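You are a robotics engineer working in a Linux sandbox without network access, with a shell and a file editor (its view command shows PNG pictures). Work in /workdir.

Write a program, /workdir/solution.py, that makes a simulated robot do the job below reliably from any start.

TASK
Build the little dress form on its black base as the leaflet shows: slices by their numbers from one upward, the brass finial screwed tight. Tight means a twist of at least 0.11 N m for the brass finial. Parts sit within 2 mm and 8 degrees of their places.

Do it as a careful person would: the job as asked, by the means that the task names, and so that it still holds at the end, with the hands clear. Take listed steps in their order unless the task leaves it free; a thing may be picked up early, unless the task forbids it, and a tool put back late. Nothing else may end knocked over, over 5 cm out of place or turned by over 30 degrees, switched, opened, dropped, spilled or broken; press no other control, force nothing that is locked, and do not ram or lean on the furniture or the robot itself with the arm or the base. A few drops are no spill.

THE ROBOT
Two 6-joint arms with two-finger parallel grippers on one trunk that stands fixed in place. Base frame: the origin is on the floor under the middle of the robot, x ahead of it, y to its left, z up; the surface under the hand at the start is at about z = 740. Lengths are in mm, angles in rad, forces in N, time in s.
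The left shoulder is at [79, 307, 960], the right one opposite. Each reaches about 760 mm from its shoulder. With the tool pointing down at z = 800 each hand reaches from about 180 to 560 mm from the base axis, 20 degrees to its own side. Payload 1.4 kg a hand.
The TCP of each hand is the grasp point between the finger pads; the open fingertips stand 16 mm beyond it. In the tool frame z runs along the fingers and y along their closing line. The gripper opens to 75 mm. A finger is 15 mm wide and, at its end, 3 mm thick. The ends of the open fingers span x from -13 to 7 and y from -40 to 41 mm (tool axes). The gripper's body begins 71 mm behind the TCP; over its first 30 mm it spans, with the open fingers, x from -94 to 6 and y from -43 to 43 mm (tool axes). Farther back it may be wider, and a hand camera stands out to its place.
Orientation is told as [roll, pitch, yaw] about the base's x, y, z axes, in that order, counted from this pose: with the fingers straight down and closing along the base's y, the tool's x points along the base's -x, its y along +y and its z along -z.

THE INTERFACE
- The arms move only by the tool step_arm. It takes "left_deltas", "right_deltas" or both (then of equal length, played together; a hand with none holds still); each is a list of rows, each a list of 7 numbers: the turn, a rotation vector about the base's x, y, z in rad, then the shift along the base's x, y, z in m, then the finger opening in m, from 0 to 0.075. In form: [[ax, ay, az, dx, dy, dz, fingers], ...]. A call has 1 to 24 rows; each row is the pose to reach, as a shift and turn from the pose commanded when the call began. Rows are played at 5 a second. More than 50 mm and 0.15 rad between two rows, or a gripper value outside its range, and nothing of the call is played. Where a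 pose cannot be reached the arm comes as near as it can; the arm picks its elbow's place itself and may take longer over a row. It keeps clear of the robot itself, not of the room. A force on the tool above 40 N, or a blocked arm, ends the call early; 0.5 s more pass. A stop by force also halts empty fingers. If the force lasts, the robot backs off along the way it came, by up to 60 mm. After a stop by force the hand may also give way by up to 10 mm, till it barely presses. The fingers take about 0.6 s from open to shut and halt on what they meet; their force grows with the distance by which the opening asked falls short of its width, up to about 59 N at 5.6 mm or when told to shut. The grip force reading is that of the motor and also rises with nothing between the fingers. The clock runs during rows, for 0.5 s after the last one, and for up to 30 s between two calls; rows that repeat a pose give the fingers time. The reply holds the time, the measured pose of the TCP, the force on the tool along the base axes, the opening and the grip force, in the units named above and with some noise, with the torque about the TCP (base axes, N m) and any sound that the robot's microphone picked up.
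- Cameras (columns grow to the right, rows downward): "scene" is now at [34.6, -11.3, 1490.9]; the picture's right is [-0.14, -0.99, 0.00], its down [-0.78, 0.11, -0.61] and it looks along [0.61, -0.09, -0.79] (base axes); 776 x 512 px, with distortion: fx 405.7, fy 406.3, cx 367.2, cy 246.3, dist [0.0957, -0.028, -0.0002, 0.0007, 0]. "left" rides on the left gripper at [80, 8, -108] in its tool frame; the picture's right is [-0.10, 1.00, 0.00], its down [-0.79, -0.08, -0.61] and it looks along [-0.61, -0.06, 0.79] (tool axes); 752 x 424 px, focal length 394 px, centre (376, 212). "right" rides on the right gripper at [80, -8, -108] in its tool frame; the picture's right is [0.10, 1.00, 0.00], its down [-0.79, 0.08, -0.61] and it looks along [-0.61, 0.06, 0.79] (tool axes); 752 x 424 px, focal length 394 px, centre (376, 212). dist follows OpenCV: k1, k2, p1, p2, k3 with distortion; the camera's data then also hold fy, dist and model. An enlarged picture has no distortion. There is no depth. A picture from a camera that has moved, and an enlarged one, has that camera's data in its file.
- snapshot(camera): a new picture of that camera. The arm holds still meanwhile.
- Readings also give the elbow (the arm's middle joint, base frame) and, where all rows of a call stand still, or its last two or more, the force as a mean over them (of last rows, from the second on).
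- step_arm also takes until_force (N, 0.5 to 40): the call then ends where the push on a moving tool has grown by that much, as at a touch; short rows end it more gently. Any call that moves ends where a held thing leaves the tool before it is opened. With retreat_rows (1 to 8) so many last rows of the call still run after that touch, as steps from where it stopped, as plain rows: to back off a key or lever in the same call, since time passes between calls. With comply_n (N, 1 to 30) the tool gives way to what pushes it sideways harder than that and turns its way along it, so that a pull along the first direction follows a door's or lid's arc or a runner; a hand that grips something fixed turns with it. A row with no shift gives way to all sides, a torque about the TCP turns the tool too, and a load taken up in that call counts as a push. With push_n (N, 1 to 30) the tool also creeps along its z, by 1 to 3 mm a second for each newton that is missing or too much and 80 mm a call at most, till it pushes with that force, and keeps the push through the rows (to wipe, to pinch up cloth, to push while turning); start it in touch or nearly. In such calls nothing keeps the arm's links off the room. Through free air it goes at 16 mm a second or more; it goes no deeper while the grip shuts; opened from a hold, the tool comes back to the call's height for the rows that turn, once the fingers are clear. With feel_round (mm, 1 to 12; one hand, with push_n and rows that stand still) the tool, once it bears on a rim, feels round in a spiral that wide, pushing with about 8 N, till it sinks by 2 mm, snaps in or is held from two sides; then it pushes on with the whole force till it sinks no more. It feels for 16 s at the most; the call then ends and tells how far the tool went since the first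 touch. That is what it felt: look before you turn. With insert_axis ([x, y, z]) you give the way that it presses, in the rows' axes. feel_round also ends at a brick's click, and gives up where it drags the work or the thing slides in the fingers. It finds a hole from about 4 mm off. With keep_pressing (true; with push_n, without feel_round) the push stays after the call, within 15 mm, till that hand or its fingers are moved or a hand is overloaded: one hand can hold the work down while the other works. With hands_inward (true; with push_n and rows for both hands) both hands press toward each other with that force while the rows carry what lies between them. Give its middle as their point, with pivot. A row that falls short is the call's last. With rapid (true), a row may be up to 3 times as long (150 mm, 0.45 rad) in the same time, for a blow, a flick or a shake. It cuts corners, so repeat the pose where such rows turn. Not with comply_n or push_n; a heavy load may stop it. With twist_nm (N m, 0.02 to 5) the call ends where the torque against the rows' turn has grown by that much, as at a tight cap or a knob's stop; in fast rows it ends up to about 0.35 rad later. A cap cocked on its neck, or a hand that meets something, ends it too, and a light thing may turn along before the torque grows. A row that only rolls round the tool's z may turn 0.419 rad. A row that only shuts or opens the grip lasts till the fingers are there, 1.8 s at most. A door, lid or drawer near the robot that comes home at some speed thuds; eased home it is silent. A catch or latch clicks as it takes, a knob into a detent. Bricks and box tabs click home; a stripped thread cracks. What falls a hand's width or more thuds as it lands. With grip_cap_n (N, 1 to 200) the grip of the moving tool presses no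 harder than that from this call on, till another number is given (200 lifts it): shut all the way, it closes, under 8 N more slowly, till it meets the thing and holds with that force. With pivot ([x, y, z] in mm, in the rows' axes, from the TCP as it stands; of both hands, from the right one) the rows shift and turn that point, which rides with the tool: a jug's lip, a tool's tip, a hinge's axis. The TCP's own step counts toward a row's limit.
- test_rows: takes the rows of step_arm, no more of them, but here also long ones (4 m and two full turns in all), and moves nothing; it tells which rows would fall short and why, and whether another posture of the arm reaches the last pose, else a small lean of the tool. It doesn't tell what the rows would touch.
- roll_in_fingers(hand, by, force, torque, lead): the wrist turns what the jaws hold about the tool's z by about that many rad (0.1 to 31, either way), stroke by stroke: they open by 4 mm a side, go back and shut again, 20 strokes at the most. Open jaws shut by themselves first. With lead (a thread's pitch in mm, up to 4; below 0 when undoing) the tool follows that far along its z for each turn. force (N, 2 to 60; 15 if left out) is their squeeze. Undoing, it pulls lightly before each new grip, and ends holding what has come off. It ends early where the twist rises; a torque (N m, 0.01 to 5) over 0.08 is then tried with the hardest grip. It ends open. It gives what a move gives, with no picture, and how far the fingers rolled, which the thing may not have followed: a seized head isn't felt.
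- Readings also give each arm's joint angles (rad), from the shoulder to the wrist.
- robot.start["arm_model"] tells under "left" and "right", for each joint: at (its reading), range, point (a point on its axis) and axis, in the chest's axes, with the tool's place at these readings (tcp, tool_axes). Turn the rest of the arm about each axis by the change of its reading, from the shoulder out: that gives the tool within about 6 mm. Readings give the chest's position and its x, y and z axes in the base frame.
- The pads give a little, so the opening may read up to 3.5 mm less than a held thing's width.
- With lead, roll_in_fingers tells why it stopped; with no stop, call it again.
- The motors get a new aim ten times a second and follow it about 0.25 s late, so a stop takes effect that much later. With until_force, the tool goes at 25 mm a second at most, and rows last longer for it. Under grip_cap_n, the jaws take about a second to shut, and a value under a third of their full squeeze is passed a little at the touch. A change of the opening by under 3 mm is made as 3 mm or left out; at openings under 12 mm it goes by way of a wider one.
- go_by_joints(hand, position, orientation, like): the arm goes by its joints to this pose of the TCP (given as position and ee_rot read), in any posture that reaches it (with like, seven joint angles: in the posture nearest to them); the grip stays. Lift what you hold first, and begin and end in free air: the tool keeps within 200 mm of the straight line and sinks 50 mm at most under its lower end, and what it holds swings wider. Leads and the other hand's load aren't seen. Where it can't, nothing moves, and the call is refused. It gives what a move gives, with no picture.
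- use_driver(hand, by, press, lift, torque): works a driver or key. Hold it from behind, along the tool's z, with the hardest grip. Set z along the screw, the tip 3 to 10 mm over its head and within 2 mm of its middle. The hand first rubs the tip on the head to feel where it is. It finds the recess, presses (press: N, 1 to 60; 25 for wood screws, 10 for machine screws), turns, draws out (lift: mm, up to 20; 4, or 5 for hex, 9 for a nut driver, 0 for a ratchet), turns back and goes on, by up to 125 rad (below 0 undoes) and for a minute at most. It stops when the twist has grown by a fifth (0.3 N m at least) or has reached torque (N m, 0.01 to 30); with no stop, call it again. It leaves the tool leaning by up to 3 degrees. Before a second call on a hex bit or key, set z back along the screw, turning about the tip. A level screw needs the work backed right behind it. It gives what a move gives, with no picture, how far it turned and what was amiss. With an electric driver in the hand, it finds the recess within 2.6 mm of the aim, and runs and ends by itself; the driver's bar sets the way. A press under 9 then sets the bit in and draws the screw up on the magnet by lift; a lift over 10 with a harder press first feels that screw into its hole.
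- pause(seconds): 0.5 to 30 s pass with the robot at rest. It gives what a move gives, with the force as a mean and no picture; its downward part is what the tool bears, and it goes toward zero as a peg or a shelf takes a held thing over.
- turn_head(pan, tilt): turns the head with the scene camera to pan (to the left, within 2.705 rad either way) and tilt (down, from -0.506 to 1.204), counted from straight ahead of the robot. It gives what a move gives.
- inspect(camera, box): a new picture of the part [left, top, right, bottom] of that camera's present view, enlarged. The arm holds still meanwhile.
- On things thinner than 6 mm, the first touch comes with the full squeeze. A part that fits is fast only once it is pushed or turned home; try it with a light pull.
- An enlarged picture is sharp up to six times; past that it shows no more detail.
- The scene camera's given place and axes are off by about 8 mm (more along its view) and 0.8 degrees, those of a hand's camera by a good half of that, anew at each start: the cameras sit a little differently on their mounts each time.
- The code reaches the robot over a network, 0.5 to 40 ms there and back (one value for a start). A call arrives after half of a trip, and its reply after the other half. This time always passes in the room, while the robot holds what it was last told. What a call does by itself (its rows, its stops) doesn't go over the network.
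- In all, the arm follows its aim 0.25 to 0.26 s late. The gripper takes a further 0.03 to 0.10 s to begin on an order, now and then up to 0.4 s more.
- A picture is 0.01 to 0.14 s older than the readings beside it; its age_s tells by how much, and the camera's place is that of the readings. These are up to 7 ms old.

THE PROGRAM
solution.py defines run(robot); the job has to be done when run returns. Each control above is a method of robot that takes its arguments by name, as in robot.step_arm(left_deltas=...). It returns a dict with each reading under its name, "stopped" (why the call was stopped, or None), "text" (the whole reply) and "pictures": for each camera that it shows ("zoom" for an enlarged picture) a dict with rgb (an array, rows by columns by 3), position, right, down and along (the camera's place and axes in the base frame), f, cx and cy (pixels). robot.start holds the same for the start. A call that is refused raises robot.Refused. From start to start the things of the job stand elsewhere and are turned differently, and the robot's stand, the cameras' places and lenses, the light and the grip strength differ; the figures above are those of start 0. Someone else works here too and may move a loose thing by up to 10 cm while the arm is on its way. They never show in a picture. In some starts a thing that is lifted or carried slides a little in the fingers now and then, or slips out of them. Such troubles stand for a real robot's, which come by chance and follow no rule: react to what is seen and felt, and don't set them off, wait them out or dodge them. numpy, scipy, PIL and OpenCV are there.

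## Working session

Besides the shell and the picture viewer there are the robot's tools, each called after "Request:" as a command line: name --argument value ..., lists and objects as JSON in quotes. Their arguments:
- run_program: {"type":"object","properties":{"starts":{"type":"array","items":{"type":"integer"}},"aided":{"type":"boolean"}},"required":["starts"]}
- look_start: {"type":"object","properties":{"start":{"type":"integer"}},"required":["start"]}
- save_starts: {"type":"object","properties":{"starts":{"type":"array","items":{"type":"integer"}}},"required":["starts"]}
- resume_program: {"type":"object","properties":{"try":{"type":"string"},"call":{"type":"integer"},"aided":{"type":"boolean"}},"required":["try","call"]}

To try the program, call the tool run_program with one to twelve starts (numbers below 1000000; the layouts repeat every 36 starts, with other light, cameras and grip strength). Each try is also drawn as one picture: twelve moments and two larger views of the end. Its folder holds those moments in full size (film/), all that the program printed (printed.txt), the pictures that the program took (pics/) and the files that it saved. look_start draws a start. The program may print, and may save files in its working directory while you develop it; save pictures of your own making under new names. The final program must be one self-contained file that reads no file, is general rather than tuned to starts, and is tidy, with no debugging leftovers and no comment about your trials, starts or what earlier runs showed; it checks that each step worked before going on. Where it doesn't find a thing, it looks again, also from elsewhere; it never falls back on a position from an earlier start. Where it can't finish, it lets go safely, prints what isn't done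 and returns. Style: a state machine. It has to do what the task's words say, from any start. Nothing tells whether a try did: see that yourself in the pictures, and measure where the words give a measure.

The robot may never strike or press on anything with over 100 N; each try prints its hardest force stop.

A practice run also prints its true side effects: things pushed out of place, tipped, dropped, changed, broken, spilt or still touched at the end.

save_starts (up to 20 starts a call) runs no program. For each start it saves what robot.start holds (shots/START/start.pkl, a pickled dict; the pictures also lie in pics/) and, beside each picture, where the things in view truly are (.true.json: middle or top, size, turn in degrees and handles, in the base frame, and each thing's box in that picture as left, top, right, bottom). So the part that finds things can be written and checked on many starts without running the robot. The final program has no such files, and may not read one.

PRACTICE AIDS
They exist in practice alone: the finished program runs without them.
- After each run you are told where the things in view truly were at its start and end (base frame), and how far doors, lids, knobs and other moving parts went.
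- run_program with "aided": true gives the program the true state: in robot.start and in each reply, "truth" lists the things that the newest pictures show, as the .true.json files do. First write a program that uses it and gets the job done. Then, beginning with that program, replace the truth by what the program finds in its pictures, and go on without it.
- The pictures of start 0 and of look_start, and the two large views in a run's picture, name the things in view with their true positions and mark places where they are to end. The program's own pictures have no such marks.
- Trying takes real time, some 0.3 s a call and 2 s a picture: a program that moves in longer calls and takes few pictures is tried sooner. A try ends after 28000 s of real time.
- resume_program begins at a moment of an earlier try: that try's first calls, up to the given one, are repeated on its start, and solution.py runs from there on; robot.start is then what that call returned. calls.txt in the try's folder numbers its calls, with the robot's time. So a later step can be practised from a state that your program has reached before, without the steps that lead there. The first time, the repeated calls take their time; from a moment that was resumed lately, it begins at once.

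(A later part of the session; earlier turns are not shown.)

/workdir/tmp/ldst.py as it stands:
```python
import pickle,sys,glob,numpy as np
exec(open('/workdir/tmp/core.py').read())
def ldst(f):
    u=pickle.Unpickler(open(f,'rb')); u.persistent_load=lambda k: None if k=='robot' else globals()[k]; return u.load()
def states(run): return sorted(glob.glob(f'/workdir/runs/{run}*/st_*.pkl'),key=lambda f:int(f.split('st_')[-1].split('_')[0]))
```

View /workdir/runs/052_start30/film.png

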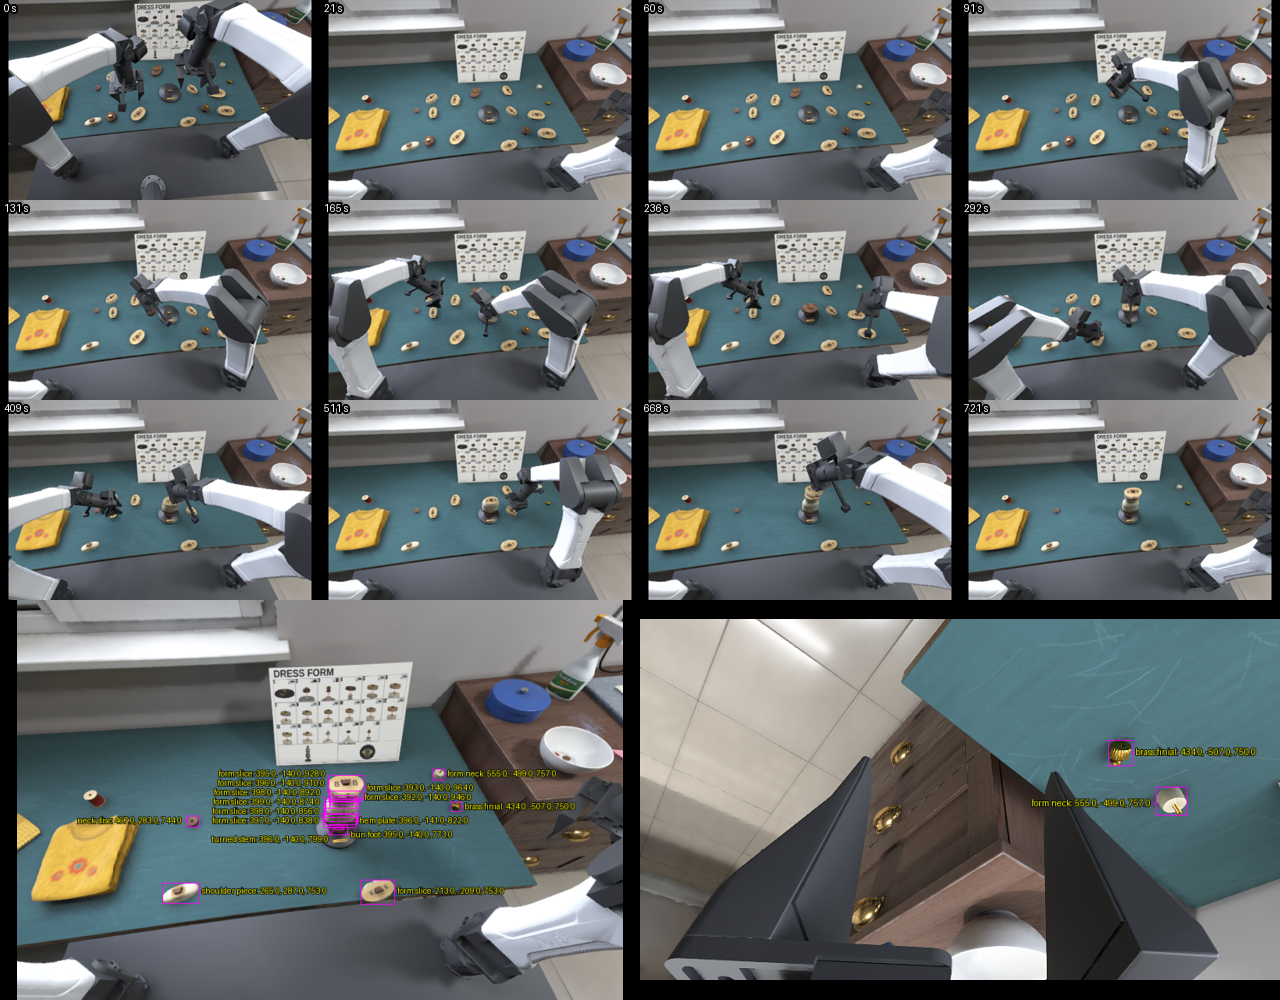

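```bash
cd /workdir; cat src/e_plan.py
```

```text
# ---------------------------------------------------------------- grips, obstacles and ways

PITCHES = np.radians([14, 21, 28, 34, 40, 46, 50, 53, 56])
FLATTER = np.radians([60, 63, 66, 69])  # for these the camera has no room over the table in a grip on a low part
BACK_OFF = 80.0  # how far the hand stands back along its fingers before and after a grip
PRESS = 30.0  # how far below a part's top the fingertips are sent to bear on it with a few newtons
TRUNK = np.array([[-300.0, -470.0, 760.0], [165.0, 470.0, 900.0]])
TIPS = np.array([[-6.4, 0, 16], [6, 0, 16]])  # the corners of the fingers' ends
FINGER_BALLS = np.array([[0, 1, 11, 7], [-2, 3, -2, 10], [-16, 3, -8, 9], [-6, 7, -22, 15], [-30, 5, -24, 13],
                         [-8, 13, -48, 19], [-42, 12, -48, 20], [-74, 12, -56, 20]], float)
HAND_BALLS = np.array([[-16, -24, -84, 27], [-16, 24, -84, 27], [-72, -24, -84, 27], [-72, 24, -84, 27],
                       [-44, 0, -118, 38], [-44, 0, -166, 48], [22, 0, -108, 14], [52, 0, -112, 12]], float)
WRIST_BALLS = np.array([[48, 0, 0, 40], [72, 0, 0, 40]], float)
FOREARM_BALLS = np.array([[245, 0, 60, 52], [185, 0, 60, 45], [125, 0, 60, 45], [65, 0, 55, 50], [0, 0, 0, 58]], float)
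GIRTH = {"foot": (7.0, 54.0), "stem": (8.5, 35.0), "hem": (7.0, 58.0), "neck": (9.5, 30.0), "disc": (4.2, 32.0),
         "finial": (9.5, 21.8), "shoulder": (5.0, 38.0)}  # how high a part is taken across its body, and how wide it is


@dataclass
class Grip:
    pose: np.ndarray  # of the TCP in the part's frame
    width: float
    opening: float
    cost: float


@dataclass
class Move:
    cost: float
    arm: Arm
    grip: Grip
    goal: np.ndarray  # where the part is to be let go
    final: bool  # whether that is its seat


NO_MOVE = Move(np.inf, None, None, None, False)


def pinch(point, yaw, pitch, depth):
    """The tool pose whose fingertips cover a point and reach depth below it."""
    T = tool(yaw, pitch)
    ahead = min(depth * (1 / np.tan(pitch) - np.tan(pitch)) / 2, 5.0)
    corner = np.array(point) - [ahead * np.cos(yaw), ahead * np.sin(yaw), depth]
    return shift(*corner - apply(T, [6, 0, 16])) @ T


def grips(name):
    """Keyed parts are taken by the peg, face to face or slanted face to far corner; round ones by their wall."""
    spare = 11.0 if name == "stem" else 12.0 if name == "shoulder" else 18.0
    if name == "finial":
        holds = [(-0.5, yaw, 21.8, pitch) for yaw in (0, np.pi) for pitch in (-0.42, -0.22, 0.0, 0.22, 0.45, 0.7)]
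        holds += [(4.15, yaw, 26.3, pitch) for yaw in (-np.pi / 2, np.pi / 2) for pitch in np.linspace(0.1, 0.8, 6)]
        return [Grip(inv(LYING) @ shift(x, 0, 10.9) @ tool(yaw, pitch) @ shift(z=-10.5), width, width + spare,
                     2 * (pitch + 0.25) ** 2) for x, yaw, width, pitch in holds]
    if name in ("neck", "disc"):
        height, depth, width = (10.0, 6.0, 30.0) if name == "neck" else (5.0, 4.0, 32.0)
        holds = [((0, 0, height), yaw, depth, width, 0.0) for yaw in np.radians(np.arange(0, 360, 15))]
    else:
        height, slant = HEIGHT[name] + 5.0, np.radians(20.5)
        holds = [((0, 0, height), yaw, 3.8, 12.0, 0.6) for yaw in (0, np.pi)]
        holds += [((-1.4 * side, 2.2, height), yaw - side * slant, 3.8, 21.5, 0.0)
                  for side in (-1, 1) for yaw in (-np.pi / 2, np.pi / 2)]
    return [Grip(pinch(point, yaw, pitch, depth), width, width + spare, cost + 10 * (pitch - 0.66) ** 2)
            for point, yaw, depth, width, cost in holds for pitch in [*PITCHES, *FLATTER[:3 * (name == "stem")]]]


def presses(name, T, bearing):
    """The shut fingers laid over the top of a part at T, rolled so that the camera is off the table."""
    points, found = apply(T, SHAPE[name].points), []
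    top = points[points[:, 2] > points[:, 2].max() - 0.3].mean(0)
    for askew, pitch, roll in itertools.product((0, -0.35, 0.35), [*PITCHES[3::2], *FLATTER], (-1.05, 1.05)):
        at = tool(bearing + askew, pitch) @ turn(2, roll)
        at = shift(*top - apply(at, [6, -3 * np.sign(at[2, 1]), 16])) @ at
        found += [Grip(inv(T) @ shift(*ahead * unit(at[:2, 2])) @ at, 0.0, 0.0, pitch + 4 * abs(askew) - ahead / 8)
                  for ahead in (12, 8, 4, 0, -4)]
    return found


def body_grips(name, T):
    """The grips across its body that take a fallen part at T from above; the jaws slope half as much as the part."""
    shape, found = SHAPE[name], []
    height, width = GIRTH.get(name, (7.0, np.ptp(shape.points[:, 1]) - 1))
    rolls, offsets = (np.arange(24) * np.pi / 12, [0]) if name in TURNED else ((0, np.pi), (-14, 0, 14))
    for roll, x, angle in itertools.product(rolls, offsets, np.radians(np.arange(0, 360, 6))):
        at = T @ shift(x, shape.middle[1], height) @ turn(2, roll) @ turn(1, angle)
        if at[2, 2] < -0.45 and abs(at[2, 1]) < 0.6:
            cost, opening = 0.8 + 3 * abs(at[2, 1]) + abs(x) / 30, min(width + 16, 75)
            at = nudge(at, np.r_[np.cross(UP, at[:3, 1]) * at[2, 1] / 2, 0, 0, 0]) @ shift(z=-11)
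            if apply(at, TIPS)[:, 2].min() - abs(at[2, 1]) * (opening / 2 + 3) > TABLE + 1.5:
                found.append(Grip(inv(T) @ at, width, opening, cost))
    return found


def held_take(arm):
    """The grip that an arm has already, as a take: (arm, grips, their costs)."""
    return arm, [Grip(inv(arm.load[1]), arm.width, arm.width + 14, 0.0)], np.zeros(1)


def part_balls(name, T):
    """Balls of (x, y, z, radius) that cover a part."""
    shape = SHAPE[name]
    half = np.ptp(shape.points, axis=0) / 2
    radius = max(half[1], half[2]) + 2
    reach = max(half[0] - half[1], 0)
    return np.array([[*apply(T, shape.middle + [x, 0, 0]), radius] for x in ({-reach, 0, reach})])


def hand_balls(hand, opening, tips):
    """Balls that cover the fingers, with or without their tips, the gripper and its camera."""
    jaws = [(FINGER_BALLS[0 if tips else 3:] + [0, opening / 2, 0, 0]) * [1, side, 1, 1] for side in (1, -1)]
    return np.concatenate(jaws + [HAND_BALLS, [[84, -8 * SIDE[hand], -113, 20]]])


def arm_balls(arm, Q, opening, load=None, tips=True):
    """Balls that cover the forearm, the hand and its load: their centres for each row of joint angles, and radii."""
    frames = arm.frames(np.atleast_2d(Q))
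    groups = [(hand_balls(arm.hand, opening, tips), frames[6]), (WRIST_BALLS, frames[4]), (FOREARM_BALLS, frames[2])]
    groups += [(part_balls(*load), frames[6])] if load else []
    centres = [balls[:, :3] @ frame[:, :3, :3].swapaxes(1, 2) + frame[:, None, :3, 3] for balls, frame in groups]
    return np.concatenate(centres, 1), np.concatenate([balls[:, 3] for balls, _ in groups])


def twin_balls(arm):
    return arm_balls(arm.twin, arm.twin.q, arm.twin.opening, arm.twin.load)


def strain(arm, poses):
    """A rough cost of tool poses that bring an arm near the ends of its joints' ranges."""
    return 4 * np.maximum(0.5 - slack(joints(arm.hand, poses)), 0)


def in_camera(arm, Q, point):
    """A point in the frame of the hand's camera, for each row of joint angles."""
    cameras = arm.model(Q) @ arm.mount
    return ((point - cameras[:, :3, 3])[:, None] @ cameras[:, :3, :3])[:, 0]


def part_posts(name, T):
    """Upright cylinders of (x, y, radius, top) that cover a part."""
    shape = SHAPE[name]
    top = apply(T, shape.points)[:, 2].max()
    if lean(T) > 0.1:
        return [[*apply(T, shape.middle)[:2], shape.radius, top]]
    half = np.ptp(shape.points, axis=0) / 2
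    reach = max(half[0] - half[1], 0)
    posts = [[*apply(T, shape.middle + [x, 0, 0])[:2], half[1] + 1, T[2, 3] + HEIGHT[name]] for x in {-reach, 0, reach}]
    return posts + [[T[0, 3], T[1, 3], 4.0 if name == "neck" else 13.0, top]]


def connect(start, goal, pool, clear):
    """The corners of a way with clear legs, if any: a tree grows from each end through the pool till the two meet."""
    if clear(start, goal):
        return [start, goal]
    trees = [[start]], [[goal]]
    for q in pool:
        ways = []
        for tree in trees:
            for way in tree[:1] + sorted(tree[1:], key=lambda way: norm(way[-1] - q))[:3]:
                if clear(way[-1], q):
                    ways.append(way + [q])
                    tree.append(ways[-1])
                    break
        if len(ways) == 2:
            corners, rest = [start], ways[0][1:] + ways[1][-2::-1]
            while rest:
                farthest = next((k for k in range(len(rest) - 1, 0, -1) if clear(corners[-1], rest[k])), 0)
                corners, rest = corners + [rest[farthest]], rest[farthest + 1:]
            return corners
    return None


class Room:
    """What stands where, and the room that this leaves to the arms."""

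    def __init__(self):
        self.base = None
        self.loose = {}  # poses of the parts that lie on the table
        self.built = 0  # how many parts of ORDER stand, the base among them
        self.fixtures = np.zeros((0, 4))
        self.spots = np.zeros((0, 2))  # places on the table top that are far enough from its edges
        self.failed = []  # the grips that came to nothing, as (part, hand, grip)

    def seat(self, name):
        return self.base @ shift(z=SEAT[name])

    def things(self, without=()):
        stacked = [(name, self.seat(name)) for name in ORDER[:self.built]]
        return [(name, T) for name, T in stacked + list(self.loose.items()) if name not in without]

    def covers(self, without=()):
        return [(SHAPE[name], T) for name, T in self.things(without)]

    def posts(self, without=()):
        return np.concatenate([self.fixtures] + [part_posts(name, T) for name, T in self.things(without)])

    @staticmethod
    def clearance(arm, Q, posts, opening, load=None, tips=True, other=None):
        """The least distance from the arm and its load to anything, for each row of joint angles."""
        centres, radii = arm_balls(arm, Q, opening, load, tips)
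        aside = np.hypot(centres[..., :1] - posts[:, 0], centres[..., 1:2] - posts[:, 1]) - posts[:, 2]
        above = centres[..., 2:] - posts[:, 3]
        things = np.hypot(np.maximum(aside, 0), np.maximum(above, 0)).min(-1)
        own = apply(inv(arm.stand(arm.errors)), centres)
        trunk = norm(np.maximum(np.maximum(TRUNK[0] - own, own - TRUNK[1]), 0))
        column = np.hypot(norm(own[..., :2] - shoulder(arm.hand)[:2]), np.maximum(own[..., 2] - 980, 0)) - 90
        nearest = np.minimum(np.minimum(things, centres[..., 2] - TABLE), np.minimum(trunk, column))
        if other is not None:
            nearest = np.minimum(nearest, (norm(centres[:, :, None] - other[0].reshape(-1, 3))
                                           - np.tile(other[1], len(other[0])) - 25).min(-1))
        return np.nan_to_num((nearest - radii).min(-1), nan=-99.0)

    def route(self, arm, goal):
        """Joint waypoints from where the arm is to the goal, well clear of everything if that can be done."""
        posts, start, balls = self.posts(), arm.q, twin_balls(arm)

        def room(Q):
            return self.clearance(arm, Q, posts, arm.opening, arm.load, other=balls)

        def leg(a, b):
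            return np.linspace(a, b, int((abs(b - a) * [1.5, 1.5, 1.2, 1, 1, 1]).max() / 0.05) + 2)

        def clear(a, b):
            Q = leg(a, b)
            least = np.minimum(ends + 60 * np.minimum(norm(Q - start), norm(Q - goal)), wanted)
            return (room(Q[::6]) > least[::6]).all() and (room(Q) > least).all()

        ends = min(room([start, goal]).min() - 2, 20)
        random = np.random.default_rng(0)
        pools = [start + (goal - start) * random.uniform(-0.1, 1.1, (700, 1)) + random.normal(0, spread, (700, 6))
                 for spread in (0.15, 0.3, 0.5, 0.8)]
        pool = np.concatenate(pools)
        pool = pool[slack(pool) > 0.08]
        pool = pool[(arm.model(pool)[:, 2, 2] < 0.1) & (room(pool) > 30)]
        pool = pool[np.argsort(norm(pool - start) + norm(pool - goal))]
        for wanted in (28, 14):
            corners = connect(start, goal, pool, clear)
            if corners:
                return np.concatenate([leg(a, b)[::-2][::-1] for a, b in zip(corners, corners[1:])])
        raise Trouble(f"no free way for the {arm.hand} arm")

    def grip_costs(self, arm, T, options, posts, back=BACK_OFF, rise=35.0):
        """For each grip, how awkward it is to take or leave a part at T; infinite where it cannot be done."""
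        at = T @ np.array([grip.pose for grip in options])
        Q = arm.solve(np.stack([at, at @ shift(z=-back / 2), at @ shift(z=-back), shift(z=rise) @ at], 1))
        spare = np.minimum(slack(Q).min(1), slack(Q[:, 0]) - 0.02)
        costs = np.full(len(options), np.inf)
        for i in np.nonzero(spare > 0.06)[0]:
            room = self.clearance(arm, Q[i], posts, options[i].opening, tips=False).min()
            if room > 0:
                costs[i] = options[i].cost + 4 * max(0.3 - spare[i], 0) + max(22 - room, 0) / 12 + max(6 - room, 0)
        return costs

    def seat_costs(self, arm, name, options):
        """For each grip, how awkward it is to seat the part, and the seat turned as suits that grip best."""
        posts, seat = self.posts([name]), self.seat(name)
        seats = seat @ turn(2, np.radians(np.arange(0, 360, 15) if name in ROUND else [0]))
        costs = np.array([self.grip_costs(arm, T, options, posts, 40, 42) for T in seats])
        if name == "finial":  # its first turn is made in the same grip
            costs = np.max([np.roll(costs, k, 0) for k in range(5)], 0)
        return costs.min(0), seats[costs.argmin(0)]

    def watch_post(self, watcher, arm, T):
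        """Joint angles at which the idle arm sees a seat across the line of sight of the tool that works at T."""
        grid = np.meshgrid([240, 300, 360, 420], [120, 200, 280, 360, 440], [-0.5, -0.25, 0, 0.25, 0.5])
        x, y, askew = (axis.ravel() for axis in grid)
        spots = np.c_[x, -SIDE[watcher.hand] * y, np.full(len(x), max(T[2, 3] + 10, 890))]
        ray = T[:3, 3] - [0, 0, 25] - spots
        Q = watcher.solve(shift(*spots.T) @ tool(np.arctan2(ray[:, 1], ray[:, 0]) + askew,
                                                1.1 + np.arctan2(ray[:, 2], norm(ray[:, :2]))))
        Q = np.concatenate([Q, [watcher.q]])
        ray = T[:3, 3] - [0, 0, 25] - (watcher.model(Q) @ watcher.mount)[:, :3, 3]
        local = unit(in_camera(watcher, Q, T[:3, 3] - [0, 0, 25]))
        framed = (abs(local[:, 0]) < 0.56) & (local[:, 1] < -0.05) & (local[:, 1] > -0.33) & (local[:, 2] > 0)
        balls = arm_balls(arm, arm.solve(np.array([T, T @ shift(z=-40), shift(z=40) @ T])), 40)
        room = self.clearance(watcher, Q, self.posts(), watcher.opening, other=balls)
        across = abs(np.sin(np.arctan2(ray[:, 1], ray[:, 0]) - heading(T @ DOWN)))
        costs = (4 * (1 - across) + abs(norm(ray) - 400) / 200 + np.maximum(70 - room, 0) / 30 + abs(local[:, 0])
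                 + 3 * abs(ray[:, 2]) / norm(ray) + 0.8 * (norm(Q - watcher.q) > 0))
        costs = np.where(framed & (slack(Q) > 0.1) & (room > 15), costs, np.inf)
        if not np.isfinite(costs).any():
            raise Trouble("no place from which to watch the seat")
        return Q[costs.argmin()]

    def lookout(self, arm, point, side):
        """Joint angles at which the hand's camera looks down at a point, from about this bearing off the shoulder."""
        away, bearing, height, askew = (axis.ravel() for axis in np.meshgrid(
            [120, 200, 280, 360, 440], np.arange(-1.2, 1.3, 0.15), [930, 980, 1040, 1100], [-0.3, 0, 0.3]))
        towards = point - shoulder(arm.hand)
        yaw = np.arctan2(towards[1], towards[0]) + bearing
        pitch = np.maximum(np.arctan2(away + 60, height + 110 - point[2]) - 0.45, 0)
        spots = shift(point[0] - away * np.cos(yaw), point[1] - away * np.sin(yaw), height)
        Q = arm.solve(spots @ tool(yaw + askew, pitch))
        local = in_camera(arm, Q, point)
        room = self.clearance(arm, Q, self.posts(), arm.opening, other=twin_balls(arm))
        slope = local[:, :2] / local[:, 2:]
        costs = abs(bearing - side) + norm(local) / 200 + 2 * norm(slope - [0, -0.2])
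        return Q[np.where((slack(Q) > 0.2) & (room > 70), costs, np.inf).argmin()]

    def showing(self, arm):
        """Joint angles that turn the underside of the held part towards the other hand's camera."""
        camera = arm.twin.pose @ arm.twin.mount
        low, high = [-0.5, -0.5, 0.8, -1.3, 0.4, -1.8], [1.3, 1.0, 2.4, 1.3, 2.7, 1.8]
        Q = np.random.default_rng(0).uniform(low, high, (60000, 6))
        part = inv(camera) @ chain(arm.hand, Q)[-1] @ arm.load[1]
        ray = unit(part[:, :3, 3])
        costs = (6 * (1 - (ray * part[:, :3, 2]).sum(1)) + abs(norm(part[:, :3, 3]) - 300) / 200 + norm(Q - arm.q) / 2)
        index = np.nonzero((abs(ray[:, 0]) < 0.55) & (ray[:, 1] < -0.05) & (ray[:, 1] > -0.35) & (ray[:, 2] > 0))[0]
        index = index[np.argsort(costs[index])[:200]]
        room = self.clearance(arm, Q[index], self.posts(), arm.opening, arm.load, other=twin_balls(arm))
        return Q[index[(room > 45).argmax()]]

    def places(self, name, T, origin):
        """Free places for a part that lies as at T, turned all round, and how cramped or far from origin each is."""
        posts, yaws = self.posts([name]), np.radians(np.arange(0, 360, 15))
        room = (norm(self.spots[:, None] - posts[:, :2]) - posts[:, 2]).min(1) - SHAPE[name].radius
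        spots, room = self.spots[room > 10], room[room > 10]
        costs = np.maximum(50 - room, 0) / 40 + norm(spots - origin[:2]) / 600
        return (shift(spots[:, :1], spots[:, 1:]) @ turn(2, yaws) @ T).reshape(-1, 4, 4), np.repeat(costs, len(yaws))

    def takes(self, name, arms, options):
        """For each arm: the arm, the grips and what it costs to take the part from where it lies in each of them."""
        def failures(arm, grip):
            return sum(failed[:2] == (name, arm.hand) and norm(gap(failed[2].pose, grip.pose)[:3]) < 0.13
                       for failed in self.failed)

        return [(arm, options, self.grip_costs(arm, self.loose[name], options, self.posts([name]))
                 + [0.4 * failures(arm, grip) for grip in options]) for arm in arms]

    def direct_move(self, name, takes):
        """The best of the takes that carries the part straight to its seat."""
        moves = []
        for arm, options, taking in takes:
            seating, seats = self.seat_costs(arm, name, options)
            i = (taking + seating).argmin()
            moves.append(Move(taking[i] + seating[i], arm, options[i], seats[i], True))
        return min(moves, key=lambda move: move.cost)

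    def staging_move(self, name, takes, arms, origin):
        """The best of the takes that puts the part down where a second grip can carry it to its seat."""
        posts, (places, extra) = self.posts([name]), self.places(name, resting(name), origin)

        def shortlist(choices):
            picked = {}
            ranked = sorted((cost, a, i) for a, choice in enumerate(choices) for i, cost in enumerate(choice[2]))
            for cost, a, i in ranked:
                if np.isfinite(cost) and len(picked) < 8:
                    picked.setdefault((a, i // 3), (cost, choices[a][0], choices[a][1][i]))
            return list(picked.values())

        def guess(choices):
            return np.min([cost + strain(arm, places @ grip.pose) for cost, arm, grip in choices], 0)

        firsts = shortlist(takes)
        seconds = shortlist([(arm, grips(name), self.seat_costs(arm, name, grips(name))[0]) for arm in arms])
        best = NO_MOVE
        if not (firsts and seconds and len(places)):
            return best
        guesses = extra + guess(firsts) + guess(seconds)
        for tried, k in enumerate(np.argsort(guesses)[:600]):
            if best.arm and (tried > 60 or guesses[k] > best.cost):
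                break
            first = [cost + self.grip_costs(arm, places[k], [grip], posts)[0] for cost, arm, grip in firsts]
            second = min(cost + self.grip_costs(arm, places[k], [grip], posts)[0] for cost, arm, grip in seconds)
            if min(first) + second + extra[k] < best.cost:
                best = Move(min(first) + second + extra[k], *firsts[np.argmin(first)][1:], places[k], False)
        return best

    def righting_move(self, name, takes, origin):
        """The best of the takes that lets a fallen part go as near to its resting pose as the hand can turn it."""
        posts, choices, best = self.posts([name]), [], NO_MOVE
        for arm, options, costs in takes:
            for i in np.nonzero(np.isfinite(costs))[0]:
                balls = hand_balls(arm.hand, options[i].opening, False)
                for pitch in np.radians(np.arange(-72, 73, 3)):
                    T = grounded(name, tool(0, pitch) @ inv(options[i].pose))
                    at, askew = T @ options[i].pose, abs(lean(T) - lean(resting(name)))
                    room = min((apply(at, balls[:, :3])[:, 2] - balls[:, 3]).min(), apply(at, TIPS)[:, 2].min() + 3)
                    if room > TABLE + 3:
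                        choices.append((costs[i] + 4 * askew ** 2 + askew, arm, options[i], T))
        for cost, arm, grip, T in sorted(choices, key=lambda choice: choice[0])[:60]:
            places, extra = self.places(name, T, origin)
            for k in np.argsort(extra + strain(arm, places @ grip.pose))[:12]:
                total = cost + extra[k] + self.grip_costs(arm, places[k], [grip], posts)[0]
                if total < best.cost:
                    best = Move(total, arm, grip, places[k], False)
        return best

    def dragging_move(self, name, arms):
        """The best way to draw a part over the table towards an arm, to a place where it is easier to take."""
        T, posts, moves = self.loose[name], self.posts([name]), [NO_MOVE]
        balls = part_balls(name, T)
        for arm in arms:
            outward = (T[:3, 3] - shoulder(arm.hand))[:2]
            yaw = np.arctan2(outward[1], outward[0])
            options = presses(name, T, yaw)
            reaching = self.grip_costs(arm, shift(z=-5) @ T, options, posts)
            grip = options[reaching.argmin()]
            for askew, length in itertools.product(np.linspace(-1, 1, 9), (45, 70, 95)):
                way = -length * np.array([np.cos(yaw + askew), np.sin(yaw + askew)])
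                passed = balls[:, :2] + np.linspace(way / 5, way, 5)[:, None]
                room = (norm(passed[..., None, :] - posts[:, :2]) - posts[:, 2]).min((1, 2)) - balls[0, 3]
                if room.min() > 3 and norm(self.spots - T[:2, 3] - way).min() < 40:
                    leaving = self.grip_costs(arm, shift(*way, -5) @ T, [grip], posts)[0]
                    cost = max(norm(outward + way) - 600, 0) / 25 + max(40 - room[-1], 0) / 20 + askew ** 2
                    moves.append(Move(reaching.min() + leaving + cost, arm, grip, shift(*way) @ T, False))
        return min(moves, key=lambda move: move.cost)

    def plan(self, name, arms, holder=None, stage=False):
        """How to move a part that lies about, or that the holder has in its hand; with stage, only to the table."""
        T = holder.held if holder else self.loose[name]
        fallen, move = not holder and not rests(name, T), NO_MOVE
        options = grips(name) + (body_grips(name, T) if fallen else [])
        takes = [held_take(holder)] if holder else self.takes(name, arms, options)
        if not (fallen or stage):
            move = self.direct_move(name, takes)
        if not fallen and move.cost > (5 if holder else 3):
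            staging = self.staging_move(name, takes, arms, T[:3, 3])
            move = staging if staging.cost + 1 < move.cost else move
        if not np.isfinite(move.cost):
            move = self.righting_move(name, takes, T[:3, 3])
        if not (holder or np.isfinite(move.cost)):
            move = self.dragging_move(name, arms)
        if not np.isfinite(move.cost):
            raise Trouble("there is no way to move it")
        return move
```

```bash
cd /workdir; cat tmp/dead.py; cat tmp/replay.py; ls runs | tail -8; ls runs/052_start30 2>/dev/null | head; wc -l src/*.py
```

```text
exec(open('/workdir/tmp/ldst.py').read())
import time
from multiprocessing import Pool
RUNS=['044_start1','044_start2','044_start3','044_start7','047_start12','040_start5','040_start8','040_start9','039_start4','039_start10']
def one(seed):
    rng=np.random.default_rng(seed); run=RUNS[seed%len(RUNS)]
    try: job=ldst([f for f in states(run) if 'choose' in f][0])
    except Exception as e: return None
    room=job.room; k=rng.integers(1,len(ORDER)); name=ORDER[k]; room.built=k
    room.loose={n:T for n,T in room.loose.items() if ORDER.index(n)>=k}
    posts=room.posts([name]); front=room.spots[:,0].min()-25
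    for _ in range(1000):
        p=np.array([rng.uniform(front,820),rng.uniform(-560,600)])
        d=min(np.hypot(p[0]-60,abs(p[1])-300),999)
        if d<748 and norm(room.spots-p).min()<45 and (norm(posts[:,:2]-p)-posts[:,2]).min()>SHAPE[name].radius+12: break
    room.loose[name]=shift(*p)@turn(2,rng.uniform(0,6.28))@resting(name)
    t=time.time()
    try: m=room.plan(name,job.arms); kind='drag' if not m.grip.opening else 'direct' if m.final else 'stage'; c=m.cost
    except Trouble: kind,c='NONE',0
    return run,name,p.round(),round(d),kind,round(c,1),round(time.time()-t,1),seed
with Pool(4) as P: R=[r for r in P.map(one,range(int(sys.argv[1]),int(sys.argv[2]))) if r]
import collections
print(collections.Counter(r[4] for r in R),max(r[6] for r in R))
for r in R:
    if r[4]=='NONE' or (r[4]=='drag' and r[3]<660) or r[5]>12: print(*r)
import sys,glob,json,re,numpy as np
from PIL import Image
exec(open('/workdir/tmp/core.py').read())
np.set_printoptions(precision=1,suppress=True,linewidth=200)
def pics(run):
    out=[]
    for f in glob.glob(f'/workdir/runs/{run}/pics/*.json'):
        if f.endswith('.true.json'): continue
        n=int(f.split('/')[-1].split('_')[0]); d=json.load(open(f)); d['n']=n; d['file']=f[:-5]+'.png'; d['kind']=f[:-5].split('_')[-1]; out.append(d)
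    return sorted(out,key=lambda d:d['n'])
def full(d): return dict(d,rgb=np.array(Image.open(d['file']).convert('RGB')))
class Fake:
    def __init__(s,P): s.P=[p for p in P if p['position'][2]>1400]; s.start={'pictures':{'scene':full(s.P[0])}}; s.i=1
    def turn_head(s,**k): pass
    def snapshot(s,**k): s.i+=1; return {'pictures':{'scene':full(s.P[s.i-1])}}
    def inspect(s,**k): s.i+=1; return {'pictures':{'zoom':full(s.P[s.i-1])}}
def setup(run):
    R=Fake(pics(run)); head=Head(R); room=Room(); head.aim(*OUTLOOKS[0])
    finds=search(head,ORDER,ORDER,[]); head.level(finds)
    room.base=[f for f in finds if f.name=='base'][0].place; room.built=len(ORDER)-1
    pairs=[i for i in range(len(R.P)-1) if R.P[i]['kind']=='zoom' and R.P[i+1]['kind']=='zoom' and R.P[i+1]['n']==R.P[i]['n']+1 and R.P[i]['n']>700 and R.P[i+1]['cy']>R.P[i]['cy']+60]
    return R,head,room,pairs
if __name__=='__main__':
    run=sys.argv[1]; R,head,room,pairs=setup(run); print(run,'base',room.base[:3,3],np.degrees(heading(room.base)).round(1))
    for i in pairs:
        head.lens=full([p for p in R.P[:i] if p['kind']=='scene'][-1]); R.i=i
        try: r=head.posture(room); print(R.P[i]['n'],'mis %.2f'%misfit(r),'l',r[0,1:],'w',r[4,1:],'s9',r[8,1:],'t',r[-1,1:])
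        except Trouble as t: print(R.P[i]['n'],t)
050_start24
050_start25
050_start26
051_start2
052_start27
052_start28
052_start29
052_start30
calls.txt
film
film.png
pics
printed.txt
solution.py
   168 src/a_geometry.py
   185 src/b_shapes.py
   168 src/c_view.py
   295 src/d_arm.py
   427 src/e_plan.py
    79 src/f_gauge.py
   294 src/g_survey.py
   119 src/h_wrench.py
   453 src/i_job.py
  2188 total
```

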